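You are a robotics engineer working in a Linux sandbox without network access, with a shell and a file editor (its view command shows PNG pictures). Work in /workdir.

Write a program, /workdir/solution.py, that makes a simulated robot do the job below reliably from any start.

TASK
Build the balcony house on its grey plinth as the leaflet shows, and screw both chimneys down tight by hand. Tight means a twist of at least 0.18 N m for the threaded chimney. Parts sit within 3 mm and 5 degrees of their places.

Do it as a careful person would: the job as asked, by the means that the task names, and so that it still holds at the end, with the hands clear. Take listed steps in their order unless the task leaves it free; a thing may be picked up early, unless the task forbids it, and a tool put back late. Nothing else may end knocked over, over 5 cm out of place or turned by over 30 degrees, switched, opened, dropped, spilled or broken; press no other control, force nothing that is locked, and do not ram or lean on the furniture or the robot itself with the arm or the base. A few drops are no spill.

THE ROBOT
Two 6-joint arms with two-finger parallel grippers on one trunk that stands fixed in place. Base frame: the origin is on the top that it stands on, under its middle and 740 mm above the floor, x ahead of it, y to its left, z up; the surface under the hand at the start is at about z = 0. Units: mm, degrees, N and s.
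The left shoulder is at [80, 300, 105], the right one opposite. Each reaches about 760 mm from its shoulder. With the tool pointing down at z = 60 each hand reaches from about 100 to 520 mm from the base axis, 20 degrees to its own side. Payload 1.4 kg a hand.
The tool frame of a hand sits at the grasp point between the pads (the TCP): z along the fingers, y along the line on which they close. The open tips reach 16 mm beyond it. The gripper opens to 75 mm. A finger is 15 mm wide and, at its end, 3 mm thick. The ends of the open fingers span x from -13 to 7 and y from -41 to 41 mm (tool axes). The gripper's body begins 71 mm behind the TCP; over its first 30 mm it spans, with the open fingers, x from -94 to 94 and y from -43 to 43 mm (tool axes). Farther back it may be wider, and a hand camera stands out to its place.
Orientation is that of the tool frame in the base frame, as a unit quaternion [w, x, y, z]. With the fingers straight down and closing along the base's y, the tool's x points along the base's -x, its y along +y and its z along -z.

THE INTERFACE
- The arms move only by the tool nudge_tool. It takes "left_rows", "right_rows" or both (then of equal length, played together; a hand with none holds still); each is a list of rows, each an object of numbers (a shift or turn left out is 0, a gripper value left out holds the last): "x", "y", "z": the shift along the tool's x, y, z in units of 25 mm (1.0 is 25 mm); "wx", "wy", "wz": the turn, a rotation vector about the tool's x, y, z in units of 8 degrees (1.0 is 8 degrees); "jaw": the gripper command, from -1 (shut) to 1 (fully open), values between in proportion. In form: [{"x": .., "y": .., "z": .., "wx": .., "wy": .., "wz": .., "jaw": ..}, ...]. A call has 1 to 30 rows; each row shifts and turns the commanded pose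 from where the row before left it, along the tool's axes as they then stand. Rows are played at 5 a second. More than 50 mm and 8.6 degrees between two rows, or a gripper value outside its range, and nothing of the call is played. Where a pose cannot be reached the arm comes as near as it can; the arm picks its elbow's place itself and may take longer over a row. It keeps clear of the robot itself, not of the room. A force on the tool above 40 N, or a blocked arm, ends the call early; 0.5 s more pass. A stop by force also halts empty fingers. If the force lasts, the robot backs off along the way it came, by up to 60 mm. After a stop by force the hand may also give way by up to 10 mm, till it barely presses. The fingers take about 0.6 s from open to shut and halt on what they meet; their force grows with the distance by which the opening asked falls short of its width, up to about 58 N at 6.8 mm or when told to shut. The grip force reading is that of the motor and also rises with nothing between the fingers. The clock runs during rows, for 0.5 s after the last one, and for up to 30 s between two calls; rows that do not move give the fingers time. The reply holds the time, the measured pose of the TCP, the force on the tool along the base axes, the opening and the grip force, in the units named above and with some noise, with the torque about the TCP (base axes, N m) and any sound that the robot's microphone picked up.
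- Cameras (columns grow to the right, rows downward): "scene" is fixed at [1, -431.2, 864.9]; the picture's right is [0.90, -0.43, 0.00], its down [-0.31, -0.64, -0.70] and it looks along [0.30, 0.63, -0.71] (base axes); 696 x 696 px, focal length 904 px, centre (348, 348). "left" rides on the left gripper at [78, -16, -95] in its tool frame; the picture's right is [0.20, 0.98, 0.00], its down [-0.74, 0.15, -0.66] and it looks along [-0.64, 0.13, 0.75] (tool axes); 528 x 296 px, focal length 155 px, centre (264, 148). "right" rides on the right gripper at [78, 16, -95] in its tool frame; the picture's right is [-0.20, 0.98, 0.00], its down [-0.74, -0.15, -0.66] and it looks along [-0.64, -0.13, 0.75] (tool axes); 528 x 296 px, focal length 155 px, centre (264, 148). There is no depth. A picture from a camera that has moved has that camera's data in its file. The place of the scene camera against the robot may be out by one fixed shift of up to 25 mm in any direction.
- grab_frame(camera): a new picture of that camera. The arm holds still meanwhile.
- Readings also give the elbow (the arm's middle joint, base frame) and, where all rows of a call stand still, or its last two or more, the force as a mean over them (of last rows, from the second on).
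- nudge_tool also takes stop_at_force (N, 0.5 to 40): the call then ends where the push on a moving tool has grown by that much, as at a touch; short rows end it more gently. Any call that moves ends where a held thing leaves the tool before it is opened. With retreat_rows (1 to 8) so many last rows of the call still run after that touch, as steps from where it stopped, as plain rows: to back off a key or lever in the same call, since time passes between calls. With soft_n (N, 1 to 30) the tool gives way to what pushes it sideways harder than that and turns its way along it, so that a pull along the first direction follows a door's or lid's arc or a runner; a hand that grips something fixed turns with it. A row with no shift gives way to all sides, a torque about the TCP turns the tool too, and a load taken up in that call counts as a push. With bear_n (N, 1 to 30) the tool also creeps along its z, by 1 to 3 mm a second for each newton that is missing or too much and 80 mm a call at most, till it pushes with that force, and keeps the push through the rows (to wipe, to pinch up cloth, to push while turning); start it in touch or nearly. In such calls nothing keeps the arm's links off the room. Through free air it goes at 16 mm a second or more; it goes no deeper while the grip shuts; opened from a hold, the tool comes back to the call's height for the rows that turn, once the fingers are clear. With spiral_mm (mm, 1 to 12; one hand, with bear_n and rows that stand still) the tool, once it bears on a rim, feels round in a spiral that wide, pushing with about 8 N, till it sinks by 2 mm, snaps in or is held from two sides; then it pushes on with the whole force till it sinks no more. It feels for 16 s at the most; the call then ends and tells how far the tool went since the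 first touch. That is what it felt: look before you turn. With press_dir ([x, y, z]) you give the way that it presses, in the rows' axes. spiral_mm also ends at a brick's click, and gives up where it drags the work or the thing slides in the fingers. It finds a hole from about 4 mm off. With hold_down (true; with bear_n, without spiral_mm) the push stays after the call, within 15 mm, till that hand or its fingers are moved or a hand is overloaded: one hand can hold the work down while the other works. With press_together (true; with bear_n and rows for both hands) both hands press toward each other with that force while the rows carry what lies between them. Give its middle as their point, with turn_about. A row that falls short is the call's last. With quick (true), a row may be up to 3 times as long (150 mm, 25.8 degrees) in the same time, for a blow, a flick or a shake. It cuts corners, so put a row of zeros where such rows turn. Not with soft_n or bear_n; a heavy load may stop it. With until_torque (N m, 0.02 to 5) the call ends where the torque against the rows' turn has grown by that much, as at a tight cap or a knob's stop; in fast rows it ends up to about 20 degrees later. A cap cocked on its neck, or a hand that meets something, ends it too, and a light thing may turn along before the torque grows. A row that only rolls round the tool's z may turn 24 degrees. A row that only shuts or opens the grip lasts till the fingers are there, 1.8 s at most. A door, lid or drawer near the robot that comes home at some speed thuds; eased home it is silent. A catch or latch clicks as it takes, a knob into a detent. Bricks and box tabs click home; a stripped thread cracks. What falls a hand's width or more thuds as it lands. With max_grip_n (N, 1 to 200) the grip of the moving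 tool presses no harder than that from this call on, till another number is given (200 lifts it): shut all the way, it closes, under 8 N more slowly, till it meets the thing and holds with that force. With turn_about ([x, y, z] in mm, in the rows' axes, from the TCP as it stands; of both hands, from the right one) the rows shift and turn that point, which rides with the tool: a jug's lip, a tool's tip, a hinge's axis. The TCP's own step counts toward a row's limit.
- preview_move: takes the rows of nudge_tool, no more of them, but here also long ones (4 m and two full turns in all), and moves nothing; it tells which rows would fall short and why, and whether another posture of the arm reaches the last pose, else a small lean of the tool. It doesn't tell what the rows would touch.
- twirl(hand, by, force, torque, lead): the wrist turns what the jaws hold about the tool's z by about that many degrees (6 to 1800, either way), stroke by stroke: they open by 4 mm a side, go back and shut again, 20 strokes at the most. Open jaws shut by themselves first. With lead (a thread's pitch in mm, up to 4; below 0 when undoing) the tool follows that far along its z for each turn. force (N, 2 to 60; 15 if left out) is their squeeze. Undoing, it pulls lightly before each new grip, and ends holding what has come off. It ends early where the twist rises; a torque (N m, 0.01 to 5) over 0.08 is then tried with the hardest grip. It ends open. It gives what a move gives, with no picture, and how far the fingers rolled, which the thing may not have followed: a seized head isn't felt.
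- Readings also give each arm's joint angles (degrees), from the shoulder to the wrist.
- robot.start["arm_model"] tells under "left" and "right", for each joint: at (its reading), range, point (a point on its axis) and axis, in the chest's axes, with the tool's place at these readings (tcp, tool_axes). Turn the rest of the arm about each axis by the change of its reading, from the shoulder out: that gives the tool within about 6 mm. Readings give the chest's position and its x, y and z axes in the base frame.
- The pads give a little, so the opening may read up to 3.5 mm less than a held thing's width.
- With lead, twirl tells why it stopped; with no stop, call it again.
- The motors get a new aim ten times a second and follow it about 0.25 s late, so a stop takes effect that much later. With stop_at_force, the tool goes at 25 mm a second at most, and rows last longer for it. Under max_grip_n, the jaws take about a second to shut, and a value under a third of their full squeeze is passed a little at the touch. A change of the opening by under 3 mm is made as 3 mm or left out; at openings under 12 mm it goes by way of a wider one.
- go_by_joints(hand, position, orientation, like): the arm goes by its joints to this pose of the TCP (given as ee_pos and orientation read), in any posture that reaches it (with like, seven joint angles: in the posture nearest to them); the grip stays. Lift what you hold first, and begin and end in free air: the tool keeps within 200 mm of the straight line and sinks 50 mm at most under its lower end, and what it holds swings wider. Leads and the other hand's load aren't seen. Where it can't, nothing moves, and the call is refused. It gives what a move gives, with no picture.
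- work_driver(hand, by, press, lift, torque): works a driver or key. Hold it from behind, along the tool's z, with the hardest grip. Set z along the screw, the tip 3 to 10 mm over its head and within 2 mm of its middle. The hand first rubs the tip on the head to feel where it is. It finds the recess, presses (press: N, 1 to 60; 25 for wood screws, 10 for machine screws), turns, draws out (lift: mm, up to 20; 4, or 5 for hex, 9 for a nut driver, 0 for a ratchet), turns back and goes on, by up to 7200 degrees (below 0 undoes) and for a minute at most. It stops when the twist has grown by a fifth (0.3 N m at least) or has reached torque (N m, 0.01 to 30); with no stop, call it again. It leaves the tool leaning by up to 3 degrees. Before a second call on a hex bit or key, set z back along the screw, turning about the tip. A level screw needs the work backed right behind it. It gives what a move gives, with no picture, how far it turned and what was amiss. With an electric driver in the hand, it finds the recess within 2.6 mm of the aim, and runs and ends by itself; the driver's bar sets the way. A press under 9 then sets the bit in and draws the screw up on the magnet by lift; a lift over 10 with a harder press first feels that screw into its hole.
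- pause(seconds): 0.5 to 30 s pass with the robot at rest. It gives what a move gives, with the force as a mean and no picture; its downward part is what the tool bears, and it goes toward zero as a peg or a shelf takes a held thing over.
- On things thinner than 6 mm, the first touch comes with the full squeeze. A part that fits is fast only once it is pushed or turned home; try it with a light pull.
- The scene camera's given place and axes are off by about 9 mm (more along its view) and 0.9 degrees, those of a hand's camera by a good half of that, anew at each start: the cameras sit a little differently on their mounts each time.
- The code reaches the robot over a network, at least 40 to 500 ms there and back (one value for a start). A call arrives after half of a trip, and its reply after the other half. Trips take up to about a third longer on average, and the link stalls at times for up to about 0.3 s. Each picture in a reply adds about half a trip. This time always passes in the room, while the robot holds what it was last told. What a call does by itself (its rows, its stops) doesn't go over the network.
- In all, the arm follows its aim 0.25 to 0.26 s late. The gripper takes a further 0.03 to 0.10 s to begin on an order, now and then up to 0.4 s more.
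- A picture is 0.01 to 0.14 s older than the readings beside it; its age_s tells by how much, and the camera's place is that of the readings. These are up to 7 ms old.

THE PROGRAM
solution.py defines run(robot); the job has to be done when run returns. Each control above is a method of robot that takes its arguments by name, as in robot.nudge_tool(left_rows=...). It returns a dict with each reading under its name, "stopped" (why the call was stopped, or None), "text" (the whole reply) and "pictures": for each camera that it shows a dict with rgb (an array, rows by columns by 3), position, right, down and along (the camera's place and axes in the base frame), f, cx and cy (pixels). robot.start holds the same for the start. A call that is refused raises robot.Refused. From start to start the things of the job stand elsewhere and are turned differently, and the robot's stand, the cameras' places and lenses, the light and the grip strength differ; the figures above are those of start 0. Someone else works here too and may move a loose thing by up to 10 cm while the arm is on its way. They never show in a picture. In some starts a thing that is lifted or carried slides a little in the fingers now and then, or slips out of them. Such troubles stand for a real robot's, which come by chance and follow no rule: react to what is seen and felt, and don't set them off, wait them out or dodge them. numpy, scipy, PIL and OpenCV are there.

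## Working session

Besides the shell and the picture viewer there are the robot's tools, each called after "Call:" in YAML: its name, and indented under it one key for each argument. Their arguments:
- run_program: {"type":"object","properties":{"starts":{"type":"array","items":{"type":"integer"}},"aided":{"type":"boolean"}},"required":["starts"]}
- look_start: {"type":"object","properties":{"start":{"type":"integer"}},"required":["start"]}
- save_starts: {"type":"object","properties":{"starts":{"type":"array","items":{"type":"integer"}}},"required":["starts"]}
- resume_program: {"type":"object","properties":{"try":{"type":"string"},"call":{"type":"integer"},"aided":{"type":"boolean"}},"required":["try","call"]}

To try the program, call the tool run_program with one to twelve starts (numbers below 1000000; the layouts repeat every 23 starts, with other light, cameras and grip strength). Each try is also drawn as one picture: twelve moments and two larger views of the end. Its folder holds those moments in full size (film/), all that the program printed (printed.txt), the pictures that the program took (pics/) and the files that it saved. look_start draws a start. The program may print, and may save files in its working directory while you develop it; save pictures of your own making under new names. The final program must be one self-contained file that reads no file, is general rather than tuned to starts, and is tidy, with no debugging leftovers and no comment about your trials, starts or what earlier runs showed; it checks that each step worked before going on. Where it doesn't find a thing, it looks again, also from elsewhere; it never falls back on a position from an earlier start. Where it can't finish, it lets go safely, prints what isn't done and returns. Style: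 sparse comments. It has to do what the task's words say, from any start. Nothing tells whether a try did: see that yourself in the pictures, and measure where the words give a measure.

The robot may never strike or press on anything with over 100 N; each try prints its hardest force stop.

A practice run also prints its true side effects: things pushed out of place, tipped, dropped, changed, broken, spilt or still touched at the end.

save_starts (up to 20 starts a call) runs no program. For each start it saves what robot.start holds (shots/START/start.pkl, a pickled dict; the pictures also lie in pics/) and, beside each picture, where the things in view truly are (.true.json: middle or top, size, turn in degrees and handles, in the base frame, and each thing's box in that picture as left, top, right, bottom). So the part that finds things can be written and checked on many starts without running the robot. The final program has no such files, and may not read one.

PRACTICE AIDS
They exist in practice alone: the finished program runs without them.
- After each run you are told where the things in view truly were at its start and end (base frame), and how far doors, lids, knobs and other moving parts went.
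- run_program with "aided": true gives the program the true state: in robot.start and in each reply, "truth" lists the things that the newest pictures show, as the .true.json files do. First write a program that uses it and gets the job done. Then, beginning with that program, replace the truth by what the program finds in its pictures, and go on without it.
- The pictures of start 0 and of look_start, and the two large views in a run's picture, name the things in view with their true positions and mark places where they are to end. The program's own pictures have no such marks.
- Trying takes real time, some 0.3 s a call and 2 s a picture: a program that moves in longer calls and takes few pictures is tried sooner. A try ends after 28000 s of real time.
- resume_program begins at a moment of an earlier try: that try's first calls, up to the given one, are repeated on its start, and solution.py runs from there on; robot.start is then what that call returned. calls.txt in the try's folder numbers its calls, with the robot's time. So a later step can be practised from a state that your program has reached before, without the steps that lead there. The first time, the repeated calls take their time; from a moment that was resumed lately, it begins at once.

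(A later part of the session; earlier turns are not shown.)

```bash
cd /workdir && cat src/job.py
```

```text
from watch import *

# ---------------------------------------------------------------- handling parts

OVER_ENTRY = 24.0
GRIP_SPREAD = (1.2, 0.4, 1.2, 0.6, 1.5, 0.6)
SLIDE_SPREAD = (6, 0.3, 6, 0.5, 10, 0.5)


class Handler(Watch):
    def __init__(self, robot):
        super().__init__(robot)
        self.leg, self.shove_next = None, False

    def lose(self, part, why):
        self.forget(part)
        raise Setback(f"the {part.name} {why}")

    def refind(self, part, views):
        """Refines where a loose part lies."""
        before, tries = part.T, []
        for widely in (False, True)[:1 + (len(views) == 1)]:
            part.T = before
            if widely:
                part.loosen(9, 7)
                Matcher(views[0], part.shape.paint[0]).search([part], part, part.spread, self.parts)
            part.ground(2.5, 2.5)
            outlines = align(views, [part], [part] + [view.node for view in views], self.parts, FINE)
            merit = rate(part, [o for o in outlines if o.view is views[-1]], views[-1:], self.parts, 0.5)
            tries.append(((0.3 if merit is None else merit) - 0.04 * widely, part.T))
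        merit, part.T = max(tries, key=lambda t: t[0])
        log("refind", part.name, twist(inv(before) @ part.T), np.array([t[0] for t in tries]), getattr(part, "dbg", 0))  # DEV
        snap("refind" + part.name, views, outlines) if len(views) > 1 or merit < 0.4 else 0  # DEV
        if merit < 0.3 or one_hole_along(part, views, self.parts):
            part.T = before
            self.lose(part, "is not where it was")

    def grip(self, arm, part, take, opening, width):
        """Comes down on a part, looking at it on the way, and shuts the jaws."""
        self.travel(self.use(arm), arm.joints(backed(part.world @ take, TABLE_RISE)), opening)
        planned, views = part.world @ take, [self.look(arm)]
        self.refind(part, views)
        over = min(apply(part.world, part.shape.corners)[:, 2].max() - apply(planned, PAD * UP)[2] + 17, 50)
        if apart(planned, part.world @ take)[0] < 7:
            arm.settle(backed(part.world @ take, over), 2.0)
            views.append(self.look(arm))
            self.refind(part, views)
        tool, within = part.world @ take, min((opening - width) / 6, 1.5)
        if self.take_stock([views[-1], self.scene()]) or len(views) == 1 or apart(planned, tool)[0] > 7:
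            raise Setback("a part has been moved")
        if norm((arm.tool - backed(tool, over))[:2, 3]) > 1.3 * within:
            arm.settle(backed(tool, over), within)
        try:
            arm.settle(tool, 1.0, 12)
        except Setback:
            self.lose(part, "could not be reached")
        log("at grasp", twist(inv(tool) @ arm.tool), (arm.tool - tool)[:3, 3])  # DEV
        arm.jaws(0)
        log("shut", arm.width, width, (arm.tool - tool)[:3, 3])  # DEV
        if not -4.5 < arm.width - width < 3.5:
            arm.jaws(opening)
            self.lose(part, "is not in the fingers as it should be")

    def pick(self, leg):
        arm, part, self.leg = leg.arm, leg.part, leg
        self.grip(arm, part, leg.take, leg.opening, leg.width)
        off = apply(inv(arm.tool) @ part.world @ leg.take, PAD * UP) * (1, 0, 1)
        part.T, part.parent = shift(-PAD * UP) @ inv(leg.grasp), Node(shift(off), arm.node, GRIP_SPREAD)
        arm.load(part)
        arm.line(raised(arm.tool, CARRY_HEIGHT + 2), 10)
        self.measure_hold(arm)

    def slipped(self, arm):
        return arm.held and arm.width < self.leg.width - 5

    def check_grip(self, arm):
        if self.slipped(arm):
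            raise Setback(f"the {arm.held.name} slipped out of the fingers")

    def measure_hold(self, arm, at_house=False):
        """Refines where the held part sits in the fingers, and where the house stands; tells whether it is seen there."""
        self.check_grip(arm)
        part, hold, views = arm.held, arm.held.parent, [self.look(arm)]
        if at_house:
            views.append(self.scene())
            self.refind_house(views)
        before, tries = hold.T, []
        for widen in (0, 0.5, 1, 2):
            hold.T = before
            if widen:
                Matcher(views[0], part.shape.paint[0]).search([part], hold, widen * np.array(SLIDE_SPREAD), self.parts)
            hold.put(hold.T, GRIP_SPREAD)
            outlines = align(views[:1], [part], [hold], self.parts, FINE)
            share, amount = agreement(outlines)
            by_chance = 2.5 / max(amount, 5)
            merit = (share - 0.06 * widen - by_chance) * (share > 0.5) if widen else share
            tries.append((merit * amount ** 0.3, hold.T, hold.prior, share + by_chance))
            log("hold try", widen, share, amount, twist(inv(before) @ hold.T), level=2)  # DEV
            if share > 0.72 - 0.1 * widen - 0.6 * by_chance:
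                break
        hold.T, hold.prior, share = max(tries, key=lambda t: t[0])[1:]
        if at_house:
            self.plinth.ground(1.0, 0.6)
            outlines = align(views, [part, *self.house()], [hold, self.plinth, views[1].node], self.parts, FINE[1:])
        log("hold", part.name, twist(shift(-PAD * UP) @ hold.T), np.array([t[0] for t in tries]), [np.round(agreement(outlines, part, v), 2) for v in views])  # DEV
        snap("hold" + part.name, views, outlines)  # DEV
        return share > 0.35

    def let_go(self, arm, rise):
        part = arm.held
        part.T, part.parent, part.base = part.world, None, 0.0
        arm.jaws(opening_for(self.leg.width))
        arm.load(None)
        arm.line(backed(arm.tool, rise), 16)

    def tool_for(self, arm, pose):
        return pose @ inv(arm.held.world) @ arm.tool

    def haul(self, arm, tool):
        arm.follow(self.low_route(arm, tool))
        self.check_grip(arm)

    def check_room(self, arm, tool, planned, rise):
        """Makes sure that a tool pose still works when it is no longer the planned one."""
        distance, angle = apart(tool, planned)
        if distance > 40 or angle > 25 or max(distance, angle) > 6 and self.strain(
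                arm, backed(tool, 2), opening_for(arm.width), self.obstacles(arm), rise) == np.inf:
            raise Setback(f"the {arm.held.name} has slid in the fingers, or its place has moved")

    def lower(self, arm, tool, height, step):
        """Goes down to a height over a tool pose; tells how far short of it the hand stays."""
        arm.line(raised(tool, height), step, touching=True)
        log("lower", height, (arm.tool - raised(tool, height))[:3, 3], rotvec((arm.tool @ inv(tool))[:3, :3]), arm.force)  # DEV
        self.check_grip(arm)
        return arm.tool[2, 3] - tool[2, 3] - height

    def set_down(self, arm, place, rest):
        part, planned = arm.held, self.tool_for(arm, place)
        self.haul(arm, backed(planned, CARRY_HEIGHT))
        self.measure_hold(arm)
        tool = self.tool_for(arm, place)
        self.check_room(arm, tool, planned, TABLE_RISE)
        arm.settle(raised(tool, 8), 2.0)
        if self.lower(arm, tool, -2.5 * (bottom(part.name, place) < 1), 5) > 7:
            self.reserved = hulls(part.name, place) + self.reserved
            raise Setback(f"something is under the {part.name}")
        arm.ease()
        self.let_go(arm, TABLE_RISE)
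        part.T = rest
        self.refind(part, [self.look(arm)])

    def put_aside(self, arm):
        """Sets the held part down wherever that can be done as it sits in the fingers."""
        part = arm.held
        if not self.measure_hold(arm) and norm((part.middle - self.plinth.middle)[:2]) < 70:
            self.let_go(arm, 40)
            self.lose(part, "sits in the fingers in no known way")
        for height, spare in itertools.product((0, 4, 10, 20), (False, True)):
            places, rested, cost = self.free_places(part, 400, spare)
            places = raised(places, height)
            cost += self.strain(arm, self.tool_for(arm, places), opening_for(arm.width), self.obstacles(arm), TABLE_RISE)
            if (cost < np.inf).any():
                return self.set_down(arm, places[cost.argmin()], rested[cost.argmin()])
        raise Setback(f"found no place to put the {part.name} down")

    def put_straight_down(self):
        """Sets a part for which no place was found on whatever is under it."""
        for arm in (arm for arm in self.arms if arm.held):
            points = apply(arm.held.world, skin(arm.held.name))
            drops = np.linspace(0, points[:, 2].min(), 60)
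            touches = gaps(points - drops[:, None, None] * UP, 0, self.things([arm.held])) < 1
            arm.line(raised(arm.tool, -drops[touches].min(initial=drops[-1])), 5, touching=True)
            self.let_go(arm, TABLE_RISE)

    def work_loose(self, part):
        """Has a part that can't be gripped looked for anew, or, every other time, pushed into the open."""
        self.shove_next = not self.shove_next
        if not self.shove_next:
            arm, tool, slide = self.plan_shove(part)
            log("SHOVE", part.name, part.middle, slide, arm.hand, tool[:3, 3], tool[:3, 2])  # DEV
            self.travel(self.use(arm), arm.joints(backed(tool, TABLE_RISE)), 0)
            arm.settle(raised(tool, 20), 1.5)
            arm.settle(tool, 1.0, 10)
            arm.line(shift(slide) @ tool, 4, touching=True)
            arm.line(backed(shift(slide - 4 * unit(slide)) @ tool, TABLE_RISE))
            part.T = shift(slide) @ part.T
        self.lose(part, "lay where it could not be gripped")


# ---------------------------------------------------------------- the job

FEEL_OFFSETS = [(0, 0), (0, 0), (1.3, 0), (-1.3, 0), (0, 1.3), (0, -1.3), (1.8, 1.8), (-1.8, -1.8), (1.8, -1.8), (-1.8, 1.8)]
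SEAT_PLAY = 2.2
# The balusters can lean so far in their holes, and take the handrail along.
RAIL_LEAN, RAIL_PLAY = 6.0, 1.9
THREAD_START = 4.5
STROKE = 90.0
SNUG, TIGHT = 0.12, 0.31
MOST_SETBACKS = 12


class Job(Handler):
    def __init__(self, robot):
        super().__init__(robot)
        self.drag, self.fitted, self.tight, self.amiss = None, {}, set(), set()
        self.turned = collections.Counter()

    def fit(self, leg, step):
        """Brings the held part over its guide, feels it in and lowers it to its seat."""
        arm, part = leg.arm, leg.part
        planned = self.seat(step) @ leg.twin @ leg.grasp

        def seated():
            tool = self.tool_for(arm, self.seat(step) @ leg.twin)
            release = max(step.release + planned[2, 3] - tool[2, 3], step.release) if step.release else 0
            self.check_room(arm, raised(tool, release), raised(planned, step.release), step.entry - release + 10)
            return tool, release or -2.5

        self.haul(arm, raised(seated()[0], step.entry + OVER_ENTRY))
        self.measure_hold(arm, True)
        inside = max(step.entry - 10, -2.5)
        for offset in FEEL_OFFSETS:
            arm.settle(raised(seated()[0], step.entry + 7), 1.5, 8)
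            self.measure_hold(arm, True)
            tool, end = seated()
            tool = shift(self.plinth.world[:3, :2] @ offset) @ tool
            arm.settle(raised(tool, step.entry + 4), 0.5, 8)
            self.dev_relative(part, step)  # DEV
            if self.lower(arm, tool, inside, 4) < (8.3 if step.name == "chimney" else 5):
                break
            arm.line(raised(tool, step.entry + 10), 8)
        else:
            raise Setback(f"the {part.name} would not go in")
        for height in np.linspace(inside, end, math.ceil(abs(inside - end) / 45) + 1)[1:]:
            if self.lower(arm, tool, height, 9) > 14:
                break
        arm.ease()
        self.dev_relative(part, step)  # DEV

    def seat(self, step):
        return self.named(step.host)[0].world @ shift(step.seat)

    def gauge(self, arm, step, heights):
        """Tells how high over its seat a fitted part stands; None if it is not on its guide."""
        part, level = self.fitted[step].part, (inv(self.plinth.world) @ self.seat(step))[2, 3]
        seated = raised(part.T, level - part.T[2, 3])
        for again in range(3):
            part.T, tries = seated, []
            views = self.views_of(part.middle, 2, 260) if again else [self.look(arm)]
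            views.append(self.scene())
            self.refind_house(views, part)
            for height, lean in [(0, k * RAIL_LEAN) for k in BOTH if step.name == "handrail"] + [(h, 0) for h in heights]:
                guess = turned_about(seated[:3, 3] - 34 * UP, np.array([lean, 0, 0])) @ raised(seated, height)
                part.put(guess, (0.5, 0.5, 3, 0.6, 0.6, 6 if step.name == "chimney" else 0.5))
                outlines = align(views, [part], [part], self.parts, FINE[1:])
                merit = rate(part, outlines, views, self.parts) or 0
                tries.append((merit * agreement(outlines)[1] ** 0.3, merit, part.T))
                if height > 4 + step.release and max(t[1] for t in tries) > 0.62:
                    break
            _, merit, part.T = max(tries, key=lambda t: t[0])
            high = part.T[2, 3] - level
            log("gauge", part.name, twist(inv(seated) @ part.T), merit, [(round(t[1], 2), round(t[2][2, 3] - level, 1)) for t in tries[:4]], getattr(part, "dbg", 0))  # DEV
            snap("gauge" + part.name, views, [Outline(v, part, self.parts) for v in views])  # DEV
            self.dev_relative(part, step)  # DEV
            if one_hole_along(part, views, self.parts):
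                continue
            if merit > 0.35 if again else merit > 0.45 and high < rest_height(step) + SEAT_PLAY:
                return high
        return None

    def confirm(self, step):
        """Sees that a part has gone home; helps it down if it hasn't, and rights a handrail that leans."""
        leg = self.fitted[step]
        arm, part = leg.arm, leg.part
        for last in (False, False, False, True):
            high = self.gauge(arm, step, np.arange(0, step.entry + 2, 3.5))
            if high is None:
                del self.fitted[step]
                self.lose(part, "is not in its place")
            high -= rest_height(step)
            aside = abs((inv(self.seat(step)) @ part.world)[1, 3]) * (step.name == "handrail")
            if high < SEAT_PLAY and aside < RAIL_PLAY:
                part.T = raised(part.T, -high)
                return self.amiss.discard(step)
            if aside >= RAIL_PLAY:
                part.T = raised(inv(self.plinth.world) @ self.seat(step) @ leg.twin, max(high, 0))
            on_top = part.shape.high[0, 2] - apply(leg.grasp, PAD * UP)[2] + 8
            tool = raised(part.world @ leg.grasp, on_top if step.release else 0)
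            opening = 0 if step.release else opening_for(leg.width + 1.5 * aside)
            if last or self.strain(arm, tool, opening, self.things([part]), 45) == np.inf:
                return self.amiss.add(step)
            self.travel(self.use(arm), arm.joints(raised(tool, 45)), opening)
            arm.settle(tool, 0.8, 8)
            arm.jaws(0)
            if high >= SEAT_PLAY:
                self.lower(arm, tool, -high - 6, 4)
                arm.ease()
            arm.jaws(opening)
            arm.line(raised(arm.tool, 50))

    def screw(self, step):
        """Gives a chimney some strokes, and small steps once it grows snug, till it is tight."""
        arm, part = self.use(self.builder()), self.fitted[step].part
        width = PINCHES["chimney"][0][2]
        opening, outward = opening_for(width), heading(part.middle - arm.foot)

        def tools(yaw, height=0.0):
            return shift(part.middle + (7 + height) * UP) @ rz(yaw) @ ry(180 - lean) @ shift(-PAD * UP)

        def swing(a, b, height, **options):
            arc = np.linspace(a, b, math.ceil(abs(b - a) / 7.6 + 0.01) + 1)[1:]
            return arm.play(arm.joints(tools(arc, height)), touching=height < 0, **options)

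        ways = []
        for lean, start in itertools.product(TURNING_LEAN + np.array([0, -7, 7, 14]), outward + np.arange(15, 76, 15)):
            arc = tools(start - np.linspace(0, STROKE, 7))
            ways.append((self.strain(arm, arc, opening, self.things([part]), 35).max(), lean, start))
        cost, lean, start = min(ways, key=lambda way: way[0])
        if cost == np.inf:
            raise Setback("there is no room to turn the chimney")
        yaw = start - (start - heading(part.world[:, 0])) % 45
        self.travel(arm, arm.joints(tools(yaw, 35)), opening)
        arm.settle(tools(yaw, 20), 2.0)
        twists = []
        for stroke in range(6):
            if stroke:
                swing(yaw, start, 0)
                yaw = start
            if norm((arm.tool - tools(yaw))[:3, 3] * (1, 1, 0.4)) > 1.6:
                arm.settle(tools(yaw), 1.2, 12)
            arm.jaws(0)
            if abs(arm.width - width) > 5.5:
                raise Setback("the chimney is not between the fingers")
            first = heading(arm.tool[:, 2])
            if not twists or twists[-1] < SNUG:
                swing(yaw, start - STROKE, -2, until_torque=SNUG)
                twists.append(arm.torque[2])
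                yaw += wrap(heading(arm.tool[:, 2]) - yaw)
            while yaw > start - STROKE + 3 and not is_tight(twists):
                swing(yaw, yaw - 7.5, -2)
                twists.append(arm.torque[2])
                yaw -= 7.5
            if twists[-1] > SNUG:
                arm.ease()
            angle = wrap(first - heading(arm.tool[:, 2]))
            part.T = raised(part.T @ rz(-angle), -angle / 360)
            self.turned[step] += angle
            log("stroke", self.turned[step], arm.width, np.array(twists[-8:]), (arm.tool - tools(yaw))[:3, 3])  # DEV
            arm.jaws(opening)
            if is_tight(twists):
                break
        arm.line(raised(arm.tool, 35))
        high = self.gauge(arm, step, (0, 2.2, THREAD_START))
        if high is None:
            del self.fitted[step], self.turned[step]
            self.lose(part, "has come off its rod")
        if is_tight(twists):
            if high > 3 and self.turned[step] < 900:
                raise Setback("the chimney binds before it is down")
            self.tight.add(step)
        elif self.turned[step] > 3000:
            raise Setback("the chimney does not come tight")

    def slide_plinth(self):
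        drag, plinth = self.drag, self.plinth
        arm, opening = drag.arm, opening_for(drag.width)
        self.grip(arm, plinth, drag.grasp, opening, drag.width)
        grasp = inv(plinth.world) @ arm.tool
        tools = drag.path @ grasp
        arm.play(arm.joints(np.concatenate([straight(a, b, 4)[1:] for a, b in zip(tools, tools[1:])])), touching=True)
        lag = (tools[-1] - arm.tool)[:3, 3].clip(-15, 15) * (1, 1, 0)
        log("lag", lag)  # DEV
        if norm(lag) > 5:
            arm.line(shift(lag) @ tools[-1], 4, touching=True)
        arm.ease()
        plinth.T, self.drag, self.reserved = arm.tool @ inv(grasp), None, self.reserved[-2:]
        log("dragged", twist(inv(drag.path[-1]) @ plinth.T), arm.width)  # DEV
        arm.jaws(opening)
        arm.line(raised(arm.tool, TABLE_RISE))
        self.refind_house([self.look(arm), self.scene()])

    def prepare_site(self):
        if self.drag is None:
            self.drag = self.plan_drag(self.plinth)
            self.reserved = [hulls("plinth", T)[0] for T in self.drag.path] + [
                capsule(np.eye(4), self.drag.path[-1][:3, 3], self.drag.arm.foot, 45)]
            log("drag planned", apart(self.drag.path[0], self.drag.path[-1]))  # DEV
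        in_way = [p for p in self.loose() if not p.racked and sweep_gaps(self.drag.path[None, 1:], p)[0] < 6]
        if in_way:
            self.carry(self.next_leg(in_way[0]))
        else:
            self.slide_plinth()

    def carry(self, leg, step=None):
        log("LEG", leg.part.name, leg.arm.hand, "final" if leg.final else leg.place[:2, 3], "pinch", apply(leg.grasp, PAD * UP), "lean", np.degrees(np.arccos(-leg.grasp[2, 2])), self.dbg)  # DEV
        self.pick(leg)
        if not leg.final:
            place = leg.place @ leg.twin
            self.check_room(leg.arm, self.tool_for(leg.arm, place), place @ leg.grasp, TABLE_RISE)
            return self.set_down(leg.arm, place, leg.rest @ leg.twin)
        try:
            self.fit(leg, step)
        except Setback:
            if not self.slipped(leg.arm) or norm((leg.part.world - self.seat(step))[:2, 3]) > 25:
                raise
        self.let_go(leg.arm, min(step.entry + OVER_ENTRY, 60))
        self.adopt(leg, step)

    def adopt(self, leg, step):
        part, seat, self.fitted[step] = leg.part, self.seat(step), leg
        twin = rz(heading((inv(seat) @ part.T)[:, 0])) if step.name == "chimney" else leg.twin
        part.T, part.parent = inv(self.plinth.world) @ seat @ twin, self.plinth
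        self.confirm(step)

    def undone(self):
        return [step for step in STEPS if step not in (self.tight if step.name == "chimney" else self.fitted)]

    def advance(self, step):
        if not self.surveyed:
            return self.survey()
        if step in self.fitted:
            return self.screw(step)
        parts = [part for part in self.loose() if part.name == step.name]
        if not parts:
            raise Setback(f"the {step.name} is not to be found")
        if not self.fitted and not self.handy(self.plinth, 7):
            return self.prepare_site()
        seat = self.seat(step)
        part = min(parts, key=lambda p: norm(p.middle - seat[:3, 3]) - 1000 * bool(self.leg and p is self.leg.part))
        level = raised(part.world, seat[2, 3] - part.world[2, 3])
        distance, angle = apart(level, seat @ twins(step.name))
        if self.leg and self.leg.final and self.leg.part.name == step.name and self.setbacks < 4 and (
                distance[0] < 3 and angle.min() < (23 if step.name == "chimney" else 10)):
            return self.adopt(self.leg._replace(part=part), step)
        self.carry(self.next_leg(part, raised(seat, step.release), step.entry - step.release + OVER_ENTRY), step)

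    def clear_hands(self):
        for arm in self.arms:
            if arm.held:
                arm.jaws(0)
            if self.slipped(arm):
                self.forget(arm.held)
                arm.load(None)
            cramped = self.clearance(arm, arm.q[None], arm.width, self.obstacles(arm), self.unknown_height)[0] < 8
            if cramped and not arm.held:
                arm.jaws(opening_for(arm.width) if arm.squeeze > 5 else arm.width)
                arm.line(backed(arm.tool, np.clip(self.unknown_height + 30 - arm.tool[2, 3], 50, 130)), 14)
            if arm.held:
                arm.line(raised(arm.tool, 20), 10)
                self.put_aside(arm)

    def recover(self, step):
        """Frees the hands after a setback, and finds the house and the parts again."""
        self.drag = None
        self.clear_hands()
        if not self.surveyed:
            return
        fell = self.just_lost
        if not fell:
            self.refind_house(self.views_of(self.plinth.middle, 2, 300) + [self.scene()])
        self.search({step.name} - {part.name for part in self.loose()} if step not in self.fitted else ())
        rail, balusters = ([s for s in self.fitted if s.name == name] for name in ("handrail", "baluster"))
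        for easily_upset in (rail or balusters) * fell:
            self.confirm(easily_upset)

    def build(self):
        shaken, left = False, len(STEPS)
        for _ in range(200):
            checkpoint(self)  # DEV
            if len(self.undone()) < left:
                self.setbacks, left = 0, len(self.undone())
            if not left or self.setbacks > MOST_SETBACKS:
                break
            try:
                if shaken:
                    self.recover(self.undone()[0])
                shaken = False
                try:
                    self.advance(self.undone()[0])
                except Stuck as stuck:
                    self.work_loose(stuck.part)
            except Exception as why:
                print("Setback:", why)
                log(traceback.format_exc()) if not isinstance(why, Setback) else 0  # DEV
                log("SETBACK", why); versus_truth(self)  # DEV
                self.setbacks, shaken = self.setbacks + 1, True

    def look_over(self):
        """Sees from the front that the fitted parts are still in their places."""
        arm, front = self.use(self.builder()), apply(self.plinth.world, (0, -50, 110))
        postures, ways = self.lookouts(arm, front, 330)
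        sight = unit(apply_all(inv(arm.model(postures)[-1] @ arm.mount()), front[None])[:, 0])
        self.travel(arm, postures[(ways @ self.plinth.world[:3, 1] + abs(sight[:, 1] + 0.45)).argmin()], FULLY_OPEN)
        views = [self.look(arm), self.scene()]
        self.refind_house(views)
        outlines = align(views, self.house(), [view.node for view in views], self.parts, FINE[2:])
        for step, leg in self.fitted.items():
            merit = rate(leg.part, outlines, views, self.parts, 0.5)
            log("look over", step.name, merit, getattr(leg.part, "dbg", 0), level=2)  # DEV
            if merit is not None and merit < 0.12:
                self.amiss.add(step)
        snap("over", views, outlines)  # DEV

    def finish(self):
        actions = [self.clear_hands, self.clear_hands, self.put_straight_down if self.undone() else self.look_over]
        for action in actions + [functools.partial(self.park, arm) for arm in self.arms]:
                action()
        left = [f"{step.name} not quite home" for step in self.amiss] + [
            f"{step.name} not {'tight' if step in self.fitted else 'fitted'}" for step in self.undone()]
        print("Not done: " + ", ".join(left) if left else "The house is built and both chimneys are tight.")
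    def dev_relative(self, part, step): relative_truth(self, part, step)  # DEV


def rest_height(step):
    return THREAD_START if step.name == "chimney" else 0.0


def is_tight(twists):
    """Tight by two readings in a row, or by a lasting lower one when the house turns along."""
    return sum(twists[-2:]) > 2 * TIGHT or len(twists) > 4 and min(twists[-5:]) > 0.22


def run(robot):
    cv2.setNumThreads(1)
    job = Job(robot)
    job.build()
    job.finish()
```

```bash
cd /workdir && cat src/watch.py; cat src/arm.py
```

```text
from plan import *

# ---------------------------------------------------------------- looking and calibrating

HAND_VIEW_SPREAD = (0.3, 0.3, 0.3, 0.07, 0.07, 0.07)
SCENE_VIEW_SPREAD = (1.0, 1.0, 1.0, 0.03, 0.03, 0.03)
FINE = (4.0, 2.5, 1.5, 1.2)
Shot = collections.namedtuple("Shot", "view arm q swing")


def fit_mount(arm, views):
    """Finds a hand camera's place from the open fingers in the mean of its pictures."""
    picture = dict(arm.robot.start["pictures"][arm.hand], rgb=np.mean([v.rgb for v in views], 0))
    fingers = Node(shift(500 * UP), shape=hand_shape(FULLY_OPEN, 0))
    camera = Node(fingers.T @ arm.given_mount, spread=ERROR_SPREAD[12:18])
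    palm = Node(fingers.T, shape=Shape([box(ROBOT, -120, 12, -80, 80, -135, -57)]))
    view = View(picture, camera, [palm])
    Matcher(view).search([fingers], camera, camera.spread)
    outlines = align([view], [fingers], [camera], reaches=(3.0, 2.0, 1.5, 1.2))
    log("mount", arm.hand, twist(inv(camera.prior) @ camera.T), agreement(outlines))  # DEV
    if agreement(outlines)[0] > 0.5:
        arm.error[12:18] = arm.expected[12:18] = twist(inv(camera.prior) @ camera.T)
        arm.certainty[12:18, 12:18] = normal_equations(outlines, [camera], 1.5)[0]


class Watch(Room):
    """Keeps the room's model true by looking."""

    def __init__(self, robot):
        super().__init__(robot)
        self.scene_node = Node(camera_pose(robot.start["pictures"]["scene"]), spread=(14, 14, 14, 0.6, 0.6, 0.6))
        self.greys, self.hints, self.just_lost, self.surveyed = {}, [], False, False

    def scene(self):
        picture = self.robot.grab_frame(camera="scene")["pictures"]["scene"]
        node = Node(self.scene_node.T, spread=SCENE_VIEW_SPREAD)
        bodies = [MAST_BODY] + [body for arm in self.arms for body in arm.bodies()]
        return View(picture, node, bodies, self.greys.get("scene"))

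    def look(self, arm):
        for _ in range(3):
            before = arm.tool
            picture = self.robot.grab_frame(camera=arm.hand)["pictures"][arm.hand]
            arm.note_pose(camera_pose(picture) @ inv(arm.given_mount))
            if apart(before, arm.tool)[0] < 0.6:
                break
            log("still moving", apart(before, arm.tool), level=2)  # DEV
        node = Node(arm.tool @ arm.mount(), spread=HAND_VIEW_SPREAD)
        own = arm.bodies()
        bodies = [MAST_BODY, *arm.other.bodies(), *own[:3], Node(inv(arm.mount()), node, shape=own[-1].shape)]
        return View(picture, node, bodies, self.greys.get(arm.hand))

    def lookouts(self, arm, point, farthest):
        """Free postures from which a hand's camera sees a point, and the ways from the point to the camera."""
        q = RANDOM.uniform((-100, -30, 35, -10, 25, -112), (85, 50, 135, 84, 155, 112), (5000, 6))
        tools = arm.model(q)[-1]
        x, y, z = apply_all(inv(tools @ arm.mount()), point[None])[:, 0].T
        hand = apply_all(tools, hand_shape(FULLY_OPEN, 0).corners[::3])
        good = (abs(x) < 0.8 * z) & (abs(y + 0.35 * z) < 0.4 * z) & (abs(hand[..., :2] - (270, 0)) < (230, 760)).all((1, 2))
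        q, out = q[good], (tools[good] @ arm.mount())[:, :3, 3] - point
        free = self.clearance(arm, q, FULLY_OPEN, self.obstacles(arm), self.unknown_height) > AMPLE - 0.1
        q, out = q[free], out[free]
        hidden = cast(point, unit(out), [p for p in self.parts if norm(p.middle - point) > 1])[0] < norm(out)
        distance = norm(out) + 150 * hidden
        best = np.argsort(distance)[:max(6, (distance < farthest).sum())]
        return q[best], unit(out[best])

    def tour(self, arm, points, farthest):
        """Looks at each point from a posture and a side unlike the others."""
        chosen, shots = [np.r_[arm.q, 0 * UP]], []
        for point in points:
            ways = np.hstack(self.lookouts(self.use(arm), point, farthest))
            if len(ways):
                unlike = norm((ways[:, None] - chosen) * (1, 1, 1, 1, 1, 0.5, 100, 100, 100)).min(1)
                chosen.append(ways[unlike.argmax()])
        chosen = [way[:6] for way in chosen[1:]]
        while chosen:
            self.travel(arm, chosen.pop(abs(np.array(chosen) - arm.q).max(1).argmin()), FULLY_OPEN)
            shots.append(Shot(self.look(arm), arm, arm.q, arm.swing))
        return shots

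    def views_of(self, point, count, farthest):
        arm = min(self.arms, key=lambda arm: norm(arm.foot - point))
        return [shot.view for shot in self.tour(arm, [point] * count, farthest)]

    def calibrate(self, shots, scenes, reaches=(2.0, 1.2)):
        """Fits the arms' errors, the cameras and the parts to all the pictures together."""
        def predicted(shot, error):
            return shot.arm.model(shot.q, shot.swing, error)[-1] @ shot.arm.mount(error)

        def solve(H, g):
            n, m = len(g), len(ERROR_MEAN)
            H, g = np.pad(H, (0, 2 * m)), np.pad(g, (0, 2 * m))
            own = {arm: slice(n + k * m, n + k * m + m) for k, arm in enumerate(self.arms)}
            for arm, e in own.items():
                H[e, e], g[e] = arm.certainty, arm.certainty @ (arm.error - arm.expected)
            for k, (shot, J) in enumerate(zip(shots, slopes)):
                node, v, e = shot.view.node, slice(6 * k, 6 * k + 6), own[shot.arm]
                H[e, v] = -J / node.spread ** 2
                H[v, e] = H[e, v].T
                H[e, e] -= H[e, v] @ J.T
                g[e] += H[e, v] @ twist(inv(node.prior) @ node.T)
            step = np.linalg.solve(H, g)
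            for arm, e in own.items():
                arm.error = arm.error - step[e]
            for shot in shots:
                shot.view.node.prior = predicted(shot, shot.arm.error)
            return step[:n]

        slopes, nudges = [], 0.01 * np.eye(len(ERROR_MEAN))
        for shot in shots:
            prior = shot.view.node.prior = predicted(shot, shot.arm.error)
            slopes.append(100 * twist(inv(prior) @ np.array([predicted(shot, shot.arm.error + d) for d in nudges])))
        parts = [part for part in self.parts if part.name != "leaflet"]
        for part in parts:
            part.ground(30, 20)
        outlines = align([shot.view for shot in shots] + scenes, parts,
                         [shot.view.node for shot in shots] + [self.scene_node] + parts, self.parts, reaches, solve)
        for arm in self.arms:
            arm.node.T = arm.model(arm.q, arm.swing)[-1]
        return outlines

    def place_shot(self, shot, spread):
        """Finds where a picture was taken from; tells whether the known parts fit it."""
        node = shot.view.node
        parts = [part for part in self.parts if part.name != "leaflet"]
        node.put(shot.arm.model(shot.q, shot.swing)[-1] @ shot.arm.mount(), 3 * np.array(spread))
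        Matcher(shot.view).search(parts, node, spread, self.parts, count=int(300 * spread[0]))
        share, amount = agreement(align([shot.view], parts, [node], self.parts))
        log("shot", shot.arm.hand, spread[0], twist(inv(node.prior) @ node.T), round(share, 2), round(amount), level=2)  # DEV
        node.spread = np.array(HAND_VIEW_SPREAD)
        return share > 0.52 and amount > 50

    def place_shots(self, shots, scenes):
        placed = []
        for shot in shots * 2:
            if all(shot is not other for other in placed):
                before = sum(other.arm is shot.arm for other in placed)
                mm, degrees = (13, 2.7) if before < 2 else (6, 1.5) if before < 5 else (3, 0.6)
                if self.place_shot(shot, (mm,) * 3 + (degrees,) * 3):
                    placed.append(shot)
                    if before in (1, 4):
                        self.calibrate(placed, scenes, (1.5,))
        self.calibrate(placed, scenes)
        return placed

    def first_sight(self, views):
        """Finds what the scene camera shows, and from that how it hangs over the table."""
        grey = self.greys["scene"] = commonest_grey(np.concatenate([view.table_colours() for view in views]))
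        for view in views:
            view.node, view.grey = self.scene_node, grey
        for name in STOCK:
            before = len(self.parts)
            hunt([name], views, self.parts, slack=6 if before < 2 else 3 if before < 4 else 2)
            if before < len(self.parts) < 9:
                self.calibrate([], views)
        log("first sight", len(self.parts), self.missing())  # DEV
        if len(self.parts) < 3:
            raise Setback("the kit is not in sight")

    def first_tour(self, arm):
        middles = np.array([part.middle for part in self.parts if part.name != "leaflet"])
        near = np.resize(middles[np.argsort(norm(middles - arm.foot))], (8, 3))
        shots = self.tour(arm, (near + near.mean(0)) / 2, 430)
        views = [shot.view for shot in shots]
        fit_mount(arm, views)
        grey = self.greys[arm.hand] = commonest_grey(np.concatenate([view.table_colours() for view in views]))
        for view in views:
            view.grey, view.robot_bodies[-1].T = grey, inv(arm.mount())
        return shots

    def forget(self, part):
        self.parts.remove(part)
        self.hints = [part.middle * (1, 1, 0) + 25 * UP] + self.hints[:3]
        self.just_lost = True

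    def refind_house(self, views, without=None):
        """Refines where the house stands, searching ever wider if it has been moved."""
        plinth, before, tries = self.plinth, self.plinth.T, []
        bodies = [part for part in self.house() if part is not without]
        for slide, view in [(0, None), *itertools.product((6, 20, 45, 60), views[-3:])]:
            plinth.T, views[-1].node.T = before, views[-1].node.prior
            if slide:
                Matcher(view).search(bodies, plinth, (slide, slide, 0, 0, 0, slide / 3), self.parts, (5.0, 2.4, 1.6))
            plinth.ground(2, 1.5)
            outlines = align(views, bodies, [plinth, views[-1].node], self.parts, FINE)
            tries.append((agreement(outlines)[0], plinth.T))
            doubtful = any(share < 0.68 and amount > 60 for share, amount in (agreement(outlines, None, v) for v in views))
            if max(t[0] for t in tries) > 0.6 and (len(tries) > len(views) or not doubtful):
                break
        share, plinth.T = max(tries, key=lambda t: t[0])
        log("house", twist(inv(before) @ plinth.T), np.array([t[0] for t in tries]), [np.round(agreement(outlines, None, v), 2) for v in views])  # DEV
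        if share < 0.4:
            plinth.T = before
            raise Setback("the house is not to be seen in its place")

    def take_stock(self, views):
        """Forgets the loose parts whose places these pictures show empty; tells whether there were any."""
        gone = []
        for part in self.loose():
            near = [view for view in best_views(views, part.middle, 2, 12)
                    if norm(part.middle - view.eye) < min(0.09 * part.shape.radius, 2.8) * view.f]
            copy, others = Part(part.name, part.T), [p for p in self.parts if p is not part]
            copy.loosen(3, 3)
            merit = rate(copy, align(near, [copy], [copy], others, (3.0, 1.5)), near, others)
            log("stock", part.name, part.middle, merit, copy.dbg, [v.f for v in near]) if merit is not None and merit < 0.35 else 0  # DEV
            if merit is not None and merit < 0.15:
                gone.append(part)
        for part in gone:
            self.forget(part)
        return bool(gone)

    def track_down(self, name, point, views, duds):
        """Takes a closer look at what may be a missing part; tells whether there was anything to look at."""
        merit, part = locate(name, point, views, self.parts, duds)
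        log("sighted", name, merit, part.middle, part.world[2, :3])  # DEV
        if merit < 0.22:
            return False
        self.parts += [part] * (merit > 0.5)
        try:
            views += self.views_of(part.middle, 4, 150 + part.shape.radius)
        finally:
            self.parts = [p for p in self.parts if p is not part]
        merit, part = locate(name, part.middle, best_views(views, part.middle, 7), self.parts, duds, part)
        if merit > least_merit(name):
            self.parts.append(at_rest(merit, part, best_views(views, part.middle, 7), self.parts))
            part = self.parts[-1]  # DEV
        else:
            duds.append(part.middle)
        log("located", name, merit, part.middle, part.world[2, :3], part.base, getattr(part, "dbg", 0))  # DEV
        snap("located" + name, views[-4:], [Outline(v, part, self.parts) for v in views[-4:]]); keep_views(self, views)  # DEV
        return True

    def search(self, needed=STOCK):
        """Looks for missing parts where they were last, then all over the table for needed or bulky ones."""
        middle = np.mean(self.hints or [part.middle for part in self.parts], 0)
        grid = sorted(lattice((170, 430), np.arange(-600, 601, 300), [25]).reshape(-1, 3), key=lambda p: norm(p - middle))
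        duds, keen = collections.defaultdict(list), 2 * len(self.hints) * self.just_lost
        for k, point in enumerate(self.hints * 2 + grid):
            if not any(k < keen or name in needed or SHAPES[name].radius > 40 for name in set(self.missing()) - set(FIXTURES)):
                break
            views = self.views_of(point, 5, 360)
            for arm in self.arms:
                self.park(arm)
            views.append(self.scene())
            if k < keen:
                with contextlib.suppress(Setback):
                    self.refind_house(views)
                self.take_stock(views)
            else:
                hunt(self.missing(), views, self.parts)
            for name in (name for name in self.missing() if name in TOPPLED):
                for _ in range(lacking(name, self.parts) + 1):
                    if not lacking(name, self.parts) or not self.track_down(name, point, views, duds[name]):
                        break
            log("searched", point, self.missing())  # DEV
        self.just_lost = False
        if set(self.missing()) <= set(FIXTURES):
            self.hints = []

    def keep_out_of_sight(self, arm):
        """Lets a parked arm rest farther out if it hides the site from the scene camera."""
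        eye = self.scene_node.T[:3, 3]
        sight = self.plinth.middle + RANDOM.uniform(-100, 100, (200, 3)) - eye
        if (cast(eye, unit(sight), arm.bodies())[0] < norm(sight)).mean() > 0.1:
            arm.rest_reach = REST_STRETCHED
        log("rest", arm.hand, arm.rest_reach)  # DEV

    def survey(self):
        """Gets the arms clear, finds the kit, and learns the errors of arms and cameras."""
        self.parts, self.strip, scenes = [], None, [self.scene()]
        for arm in (arm for arm in self.arms if arm.tool[2, 3] < self.unknown_height):
            arm.line(raised(arm.tool, max(0, 165 - arm.tool[2, 3])), 30, opening=FULLY_OPEN)
            outward = SIDE[arm.hand] * heading(arm.tool[:3, 3] - arm.foot)
            arm.play(np.linspace(arm.q, rest_joints(arm, outward), 9)[1:])
        for arm in self.arms:
            self.park(arm)
        scenes.append(self.scene())
        self.first_sight(scenes)
        middle = np.mean([part.middle for part in self.parts], 0)
        order = sorted(self.arms, key=lambda arm: norm(arm.foot - middle))
        shots = self.place_shots([shot for arm in order for shot in self.first_tour(arm)], scenes)
        views = scenes[1:] + [shot.view for shot in shots]
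        self.dev_shots = shots, scenes  # DEV
        review(self.parts, views)
        log("reviewed", len(shots), len(self.parts), self.missing())  # DEV
        hunt(self.missing(), views, self.parts)
        log("hunted", self.missing())  # DEV
        self.search()
        if not self.named("plinth") or not self.named("leaflet"):
            raise Setback("the plinth or the leaflet is not in sight")
        corners = np.concatenate([apply(p.world, p.shape.corners) for p in self.loose() + [self.plinth]])
        self.strip = np.array([(40, corners[:, 1].min()), (455, corners[:, 1].max())])
        for arm in order[::-1]:
            big = sorted((p.middle for p in self.parts if 60 < p.shape.radius < 200), key=lambda p: norm(p - arm.foot))
            shots += [shot for shot in self.tour(arm, big[:6 if arm is order[0] else 3], 230)
                      if self.place_shot(shot, (2, 2, 2, 0.4, 0.4, 0.4))]
        outlines = self.calibrate(shots, scenes, (2.0, 1.4, 1.2))
        log("calibrated", len(shots), agreement(outlines), self.missing(), "rms", np.sqrt(np.mean([twist(inv(s.view.node.prior) @ s.view.node.T) ** 2 for s in shots], 0)))  # DEV
        for arm in self.arms: log(arm.hand, arm.error, level=2)  # DEV
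        if agreement(outlines)[0] < 0.5:
            raise Setback("the pictures do not agree with one another")
        self.keep_out_of_sight(order[1])
        self.surveyed = True
from find import *

# ---------------------------------------------------------------- the arms

# True less read: joint zeros, sag per N m, the camera's mount, the foot's place, joint 1's play.
ERROR_MEAN = np.r_[np.zeros(6), 0, 0.04, 0.05, 0.3, 0.85, 0, np.zeros(6), 0, 0, 0, 0, -1, 0, 0.15]
ERROR_SPREAD = np.r_[1, 1, 1, 2.5, 2.5, 2.5, 0.01, 0.03, 0.07, 0.12, 0.3, 0.01,
                     4, 4, 4, 0.6, 0.6, 0.6, 10, 4, 4, 0.4, 0.5, 0.1, 0.04]
FRICTION_BAND = np.array([0.24, 0.48, 0.58, 0.42, 0.38, 0.42])
FULLY_OPEN = 75.0
REST_FOLDED, REST_STRETCHED = 290.0, 380.0


class Setback(Exception):
    """A step did not work out; the job goes on from what is seen next."""


class Arm:
    """One arm. Its poses are true ones, converted to and from readings by an error model."""

    def __init__(self, robot, hand):
        self.robot, self.hand, self.foot, self.rest_reach = robot, hand, foot(hand), REST_FOLDED
        self.error, self.node = ERROR_MEAN.copy(), Node(np.eye(4))
        self.expected, self.certainty = ERROR_MEAN.copy(), np.diag(ERROR_SPREAD ** -2)
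        self.swing, self.q, self.held, self.other, self.balks = 0.0, None, None, None, []
        self.note(robot.start)
        self.aim, self.sag, self.doubt = self.q, np.zeros(6), np.ones(6)
        self.given_mount = inv(fk(hand, self.q)) @ camera_pose(robot.start["pictures"][hand])

    def model(self, q, swing=0.0, error=None):
        e = self.error if error is None else error
        q = q + e[:6] + e[6:12] * gravity_moments(self.hand, q)
        q[..., 0] -= e[24] * swing
        return self.stand(e) @ np.array(frames(self.hand, q))

    def stand(self, error):
        return shift(self.foot) @ untwist(error[18:24]) @ shift(-self.foot)

    def mount(self, error=None):
        return self.given_mount @ untwist((self.error if error is None else error)[12:18])

    def joints(self, T):
        q = ik(self.hand, inv(self.stand(self.error)) @ T) - self.error[:6]
        q[..., 0] += self.error[24] * self.swing
        return q - self.error[6:12] * gravity_moments(self.hand, q)

    @property
    def tool(self):
        return self.node.T

    def bodies(self):
        links = self.model(self.q)
        return [Node(links[k], shape=shape) for k, shape in LIMB_SHAPES.items()] + [
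            Node(self.tool, shape=hand_shape(round(self.width), 2.5))]

    def note_pose(self, reading):
        q = ik(self.hand, reading)
        if self.q is not None:
            self.swing = float(np.clip(self.swing + (q[0] - self.q[0]) / 0.15, -1, 1))
        self.q = q
        self.node.T = self.model(q, self.swing)[-1]

    def note(self, reply):
        self.width = float(reply[self.hand + "_gripper_width"])
        self.squeeze = float(reply[self.hand + "_grip_force"])
        self.torque, self.stop = np.array(reply[self.hand + "_wrist_torque"]), reply.get("stopped")
        reading = shift(reply[self.hand + "_ee_pos"])
        reading[:3, :3] = Rotation.from_quat(np.roll(reply[self.hand + "_orientation"], -1)).as_matrix()
        self.note_pose(reading)
        self.reply, self.force = reply, np.array(reply[self.hand + "_force"])  # DEV

    def send(self, rows, **options):
        """Plays rows; tells whether they were cut short. A stop ends both arms' aims where they stand."""
        for k in range(0, len(rows), 30):
            reply = self.robot.nudge_tool(**{self.hand + "_rows": rows[k:k + 30]}, **options)
            self.note(reply)
            record(self, len(rows))  # DEV
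            if reply["stopped"]:
                self.other.note(reply)
                self.other.aim = self.other.q
            if reply["stopped"] or "out of reach" in reply["text"]:
                self.aim = self.q
                if self.held and "left the tool" in str(reply["stopped"]):
                    raise Setback(f"the {self.held.name} slipped out of the fingers")
                return True
        return False

    def play(self, path, opening=None, touching=False, slack=2.0, **options):
        """Runs through joint readings, aiming beyond them by what friction and weight hold back."""
        path = np.r_[[self.q], np.clip(path, LOW + 1, HIGH - 1.2)]
        lead = (self.aim - self.q - self.sag).clip(-slack * FRICTION_BAND, slack * FRICTION_BAND)
        aims, run = [fk(self.hand, self.aim)], np.zeros(6)
        for before, q in zip(path, path[1:]):
            way, run = np.sign(q - before), (run + q - before).clip(-0.8, 0.8)
            share = abs(q - before) / np.where(way * lead < FRICTION_BAND, 0.25, 1.5)
            lead = lead + (way * FRICTION_BAND - lead) * np.minimum(share, 1)
            self.aim = q + self.sag + lead
            aim = fk(self.hand, self.aim)
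            distance, angle = apart(aims[-1], aim)
            aims += list(straight(aims[-1], aim, 45)[1:]) if distance > 48 or angle > 8.4 else [aim]
        steps = twist(inv(np.array(aims[:-1])) @ np.array(aims[1:])) / (25, 25, 25, 8, 8, 8)
        rows = [dict(zip(("x", "y", "z", "wx", "wy", "wz"), step)) for step in steps.tolist()]
        if opening is not None:
            rows[0]["jaw"] = self.jaw_value(opening)
        self.wanted = path[-1]  # DEV
        stopped = self.send(rows, **options)
        lag = path[-1] - self.q
        if not stopped and not touching and abs(lag).max() < 2:
            gain = (abs(run) > 0.7) * self.doubt / (self.doubt + 1)
            self.sag, self.doubt = (self.sag + gain * lag).clip(-1.5, 1.5), self.doubt * (1 - gain) + 0.03
        return stopped

    def balk(self, goal):
        self.balks.append(goal)
        raise Setback(f"the {self.hand} arm " + (f"was stopped: {self.stop}" if self.stop else "fell short of its aim"))

    def follow(self, path, opening=None):
        """Plays a path through free air, where a miss at its end shows that the aim is out of step."""
        if self.play(path, opening):
            self.balk(path[-1])
        distance, angle = apart(*fk(self.hand, np.array([self.q, path[-1]])))
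        astray = abs(self.q - path[-1]).max() > 6
        if astray or not self.held and (distance > 13 or angle > 2.8):
            log("aim reset", distance, angle)  # DEV
            self.aim = self.aim + self.q - path[-1]
        if astray:
            self.balk(path[-1])

    @staticmethod
    def jaw_value(opening):
        return float(np.clip(2 * opening / FULLY_OPEN - 1, -1, 1))

    def jaws(self, opening):
        self.send([{"jaw": self.jaw_value(opening)}])

    def load(self, part):
        self.held, self.sag, self.doubt = part, np.zeros(6), np.array([0.1, 1, 1, 1, 0.5, 0.2]) * (1 if part else 0.3)

    def ease(self):
        self.play([self.q], slack=0)

    def line(self, T, step=20.0, **options):
        return self.play(self.joints(straight(self.tool, T, step)[1:]), **options)

    def settle(self, T, within=0.7, step=20.0):
        """Goes straight to a pose and works off what friction and load leave over."""
        goal, beyond = T, np.zeros(3)
        for again in range(6):
            stopped = self.line(shift(beyond) @ goal, step)
            miss = (T - self.tool)[:3, 3]
            miss[2] -= miss[2].clip(-1.5, 1.5)
            askew = apart(self.tool, T)[1] > 0.6 + within / 2
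            if stopped or norm(miss) > 14 or norm(miss * (1, 1, 0.7)) < within and not askew:
                break
            goal = T if askew else shift(miss) @ self.tool
            beyond = (beyond + 0.6 * miss * (abs(miss) > 2.5) * bool(again)).clip(-4, (4, 4, 8))
        if stopped or norm(miss) > 5:
            self.balk(self.joints(T))
```

```bash
cd /workdir && cat /tmp/f.py; cat load.py; cat src/parts.py; cat runs/028_start100/printed.txt | head -40; cat ed.py
```

```text
exec(open('/workdir/load.py').read())
for run,n in (('023_start77',679),('019_start31',654)):
    job=ck(run,n); p=job.loose()[0]; arm=job.arms[0]; print(run,p.middle,'off',arm.error[:6],'stand',arm.error[18:24])
    tools,op,cs=takes('chimney',False,ANYHOW)
    for dx in (20,10,5,0,-5,-10,-20):
        T=shift((dx,0,0))@p.world; c=job.reach_costs('chimney',T,job.things([p]),ways=ANYHOW); c2=job.reach_costs('chimney',T,job.things([p]),ways=ANYHOW,spare=True)
        print(dx,[(c[a]<np.inf).sum() for a in (0,1)],round(c.min(),1),(c2<np.inf).sum(),end=' ')
        if c.min()<np.inf:
            a,g,k=np.unravel_index(c.argmin(),c.shape); t=T@tools[g,k]; A=job.arms[a]; q=A.joints(np.array([t,backed(t,80)]))
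            print('z',t[:3,2],'way',k%8,'q',q.round(),job.clearances(A,q,op[g,k],job.things([p])).T.round(),sep=' ')
        else: print()
import sys,os,re; sys.path.insert(0,'/workdir')
import build
exec(''.join(re.sub(r'^from \w+ import \*\n+','',open(f'/workdir/src/{m}.py').read(),flags=8)+'\n' for m in build.ALL)+open('/workdir/dev.py').read())
def log(*a,**k): pass
def ck(run,n):
    job=Loader(open(f'/workdir/runs/{run}/ck_{n}.pkl','rb')).load()
    for a in job.arms: a.rest_reach=getattr(a,'rest_reach',REST_FOLDED)
    return job
from solid import *

# ---------------------------------------------------------------- the kit and the robot's body

PEG_PITCH = 36
PEG_X = [k * PEG_PITCH for k in (-1.5, -0.5, 0.5, 1.5)]


def storey(height, slots, half, frame, paint):
    solids = [box(WHITE, -70, 70, -10.5, 23.3, 0, height)]
    walls = [-70] + [x + k * half for x in slots for k in BOTH] + [70]
    solids += [box(WHITE, a, b, -20, -10.5, 0, height) for a, b in zip(walls[::2], walls[1::2])]
    for x in slots:
        solids.append(box(paint, x - half, x + half, -20, -10.5, 0, 4.7))
        solids += [box(paint, x + k * frame, x + k * (frame + 8), -23.3, -20, 0, height - 0.8)
                   for k in BOTH]
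    return solids + [hole(45 * k, 0.3, z, 4.2) for k in BOTH for z in (0, height)]


def panel(paint, half, pane, sill):
    return [box(paint, -half, half, -4, 4, 0, 62.8)] + [
        patch(DARK, 1.3 * k, pane * k, y, sill, 57) for k in BOTH for y in (-4, 4)]


SOLIDS = {
    "plinth": [box(STONE, -84.7, 84.7, -59.7, 59.7, 0, 19.7)]
    + [drum(STEEL, 45 * k, 28, 19.7, 212, 2.9) for k in BOTH]
    + [box(BLUE, 68 * k - 4.2, 68 * k + 4.2, -36.2, -27.8, 19.7, 90) for k in BOTH],
    "ground storey": storey(70, [0], 18.5, 15, BLUE)
    + [patch(RED, 23 * k, 70 * k, -20, 0, 20) for k in BOTH]
    + [patch(BLUE, 34.3 * k, 55.7 * k, -20, 30, 55) for k in BOTH],
    "door": panel(GREEN, 18, 11.8, 40.2),
    "floor": [box(BROWN, -78, 78, -27.5, 47.5, 0, 6.8), box(BROWN, -78, 78, -47.5, -27.5, 0, 17.8)]
    + [hole(45 * k, 22.5, z, 4.6) for k in BOTH for z in (0, 6.8)]
    + [hole(x, -37.5, 17.8, 4.8) for x in PEG_X],
    "upper storey": storey(72, [-30, 30], 14.5, 11, RED),
    "shutter": panel(YELLOW, 14, 8.9, 43),
    "baluster": [drum(BLUE, 0, 0, *d, sides=12) for d in (
        (0, 10, 3.8), (10, 13.5, 6.3), (13.5, 19, 4.4, 6.2), (19, 29.3, 6.2, 4.4),
        (29.3, 32, 6.3), (32, 39.4, 2.9))],
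    "handrail": [box(RED, -70, 70, -8, 8, 0, 10.8)] + [hole(x, 0, z, 4) for x in PEG_X for z in (0, 10.8)],
    "roof": [beam(CLAY, -88, 88, [(-46, 0), (46, 0), (46, 5), (11, 21.5), (-11, 21.5), (-46, 5)]),
             box(CLAY, -88, 88, -11, 11, 20, 36)] + [hole(45 * k, 0, z, 4) for k in BOTH for z in (0, 36)],
    "chimney": [drum(WHITE, 0, 0, *d, sides=8) for d in (
        (0, 24, 10.1), (24, 26.8, 12.1), (26.8, 30, 12.1, 5.8))] + [hole(0, 0, z, 5.4) for z in (0, 30)],
    "door rack": [box(WOOD, -85, 85, -15, 15, 0, 17.8)],
    "peg rack": [box(WOOD, -85, 85, -14, 14, 0, 15)]
    + [hole(x, 0, 15, 5) for x in (-63, -21, 21, 63)],
    "leaflet": [beam(PAPER, -210, 210, [(-96.5, 0), (-94, 0), (39, 264), (37, 265)]),
                box(PAPER, -210, 210, -90, 96.5, 0, 1.5)],
}
SHAPES = {name: Shape(solids) for name, solids in SOLIDS.items()}

# Sections of a finger from its tip back: z, least x, inner and outer y.
FINGER = np.array([(14.6, -4.4, 0, 2.75), (3.6, -16, 0.4, 4.8), (-11.8, -29.3, 0.95, 7.6),
                   (-51.2, -63.5, 3.4, 24.2), (-62, -100, 4.1, 26)])
FINGER_FACE = 5.8
# Capsules round the arm: frame, two ends, radius.
LIMBS = [(0, (0, 0, -85), (5, 0, -30), 45), (1, (0, -16, 0), (0, 16, 0), 40),
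         (1, (0, 0, 40), (0, 0, 230), 35), (2, (0, -16, 0), (0, 16, 0), 40),
         (2, (-55, -16, 20), (-55, 16, 20), 36), (2, (-52, 0, 40), (0, 0, 250), 31),
         (3, (0, -12, 0), (0, 12, 0), 34), (3, (-70, 0, 72), (0, 0, 72), 34),
         (3, (-10, 0, 20), (-10, 0, 60), 34), (5, (0, 0, 0), (0, 0, 65), 30)]
MAST = [((-12, 0, 0), (-12, 0, 35), 66), ((-15, 0, 60), (-165, 0, 580), 36),
        ((-155, 0, 600), (-145, 0, 740), 60)]


@functools.lru_cache(8)
def hand_shape(width, rim):
    half = width / 2
    solids = [box(ROBOT, -102, 8 + rim, -max(43, half + 26 + rim), max(43, half + 26 + rim), -130, -64 + rim)]
    for k in BOTH:
        rings = [np.array([(x - rim, a - rim, z), (FINGER_FACE + rim, a - rim, z),
                           (FINGER_FACE + rim, b + rim, z), (x - rim, b + rim, z)]) + (0, half, rim)
                 for z, x, a, b in FINGER]
        solids += [(ROBOT, a * (1, k, 1), b * (1, k, 1), "sharp") for a, b in zip(rings, rings[1:])]
    return Shape(solids)


LIMB_SHAPES = {k: Shape([limb(a, b, r + 3) for j, a, b, r in LIMBS if j == k]) for k in (0, 1, 2, 3, 5)}
LIMB_SHAPES[6] = Shape([box(ROBOT, -15, 100, -36, 36, -135, -104)])
MAST_BODY = Node(np.eye(4), shape=Shape([limb(*m) for m in MAST]))
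Setback: the roof is not where it was
Setback: the chimney lay where it could not be gripped
Setback: the left arm fell short of its aim
Setback: the chimney lay where it could not be gripped
Setback: the left arm fell short of its aim
Setback: the chimney lay where it could not be gripped
Setback: the chimney lay where it could not be gripped
Setback: the chimney lay where it could not be gripped
Setback: the chimney lay where it could not be gripped
Setback: the chimney is not to be found
Setback: the chimney is not to be found
Setback: cannot unpack non-iterable int object
Setback: the chimney lay where it could not be gripped
Setback: the chimney is not to be found
Not done: chimney not fitted
def sub(f,a,b,c=1):
    f=f if '/' in f or f.endswith('.py') else f'/workdir/src/{f}.py'
    s=open(f).read(); assert s.count(a)>=1,(f,a); open(f,'w').write(s.replace(a,b,c))
def swap(f,start,end,new):
    f=f if '/' in f or f.endswith('.py') else f'/workdir/src/{f}.py'
    s=open(f).read(); i=s.index(start); j=s.index(end,i+len(start)) if end else len(s); open(f,'w').write(s[:i]+new+s[j:])
```

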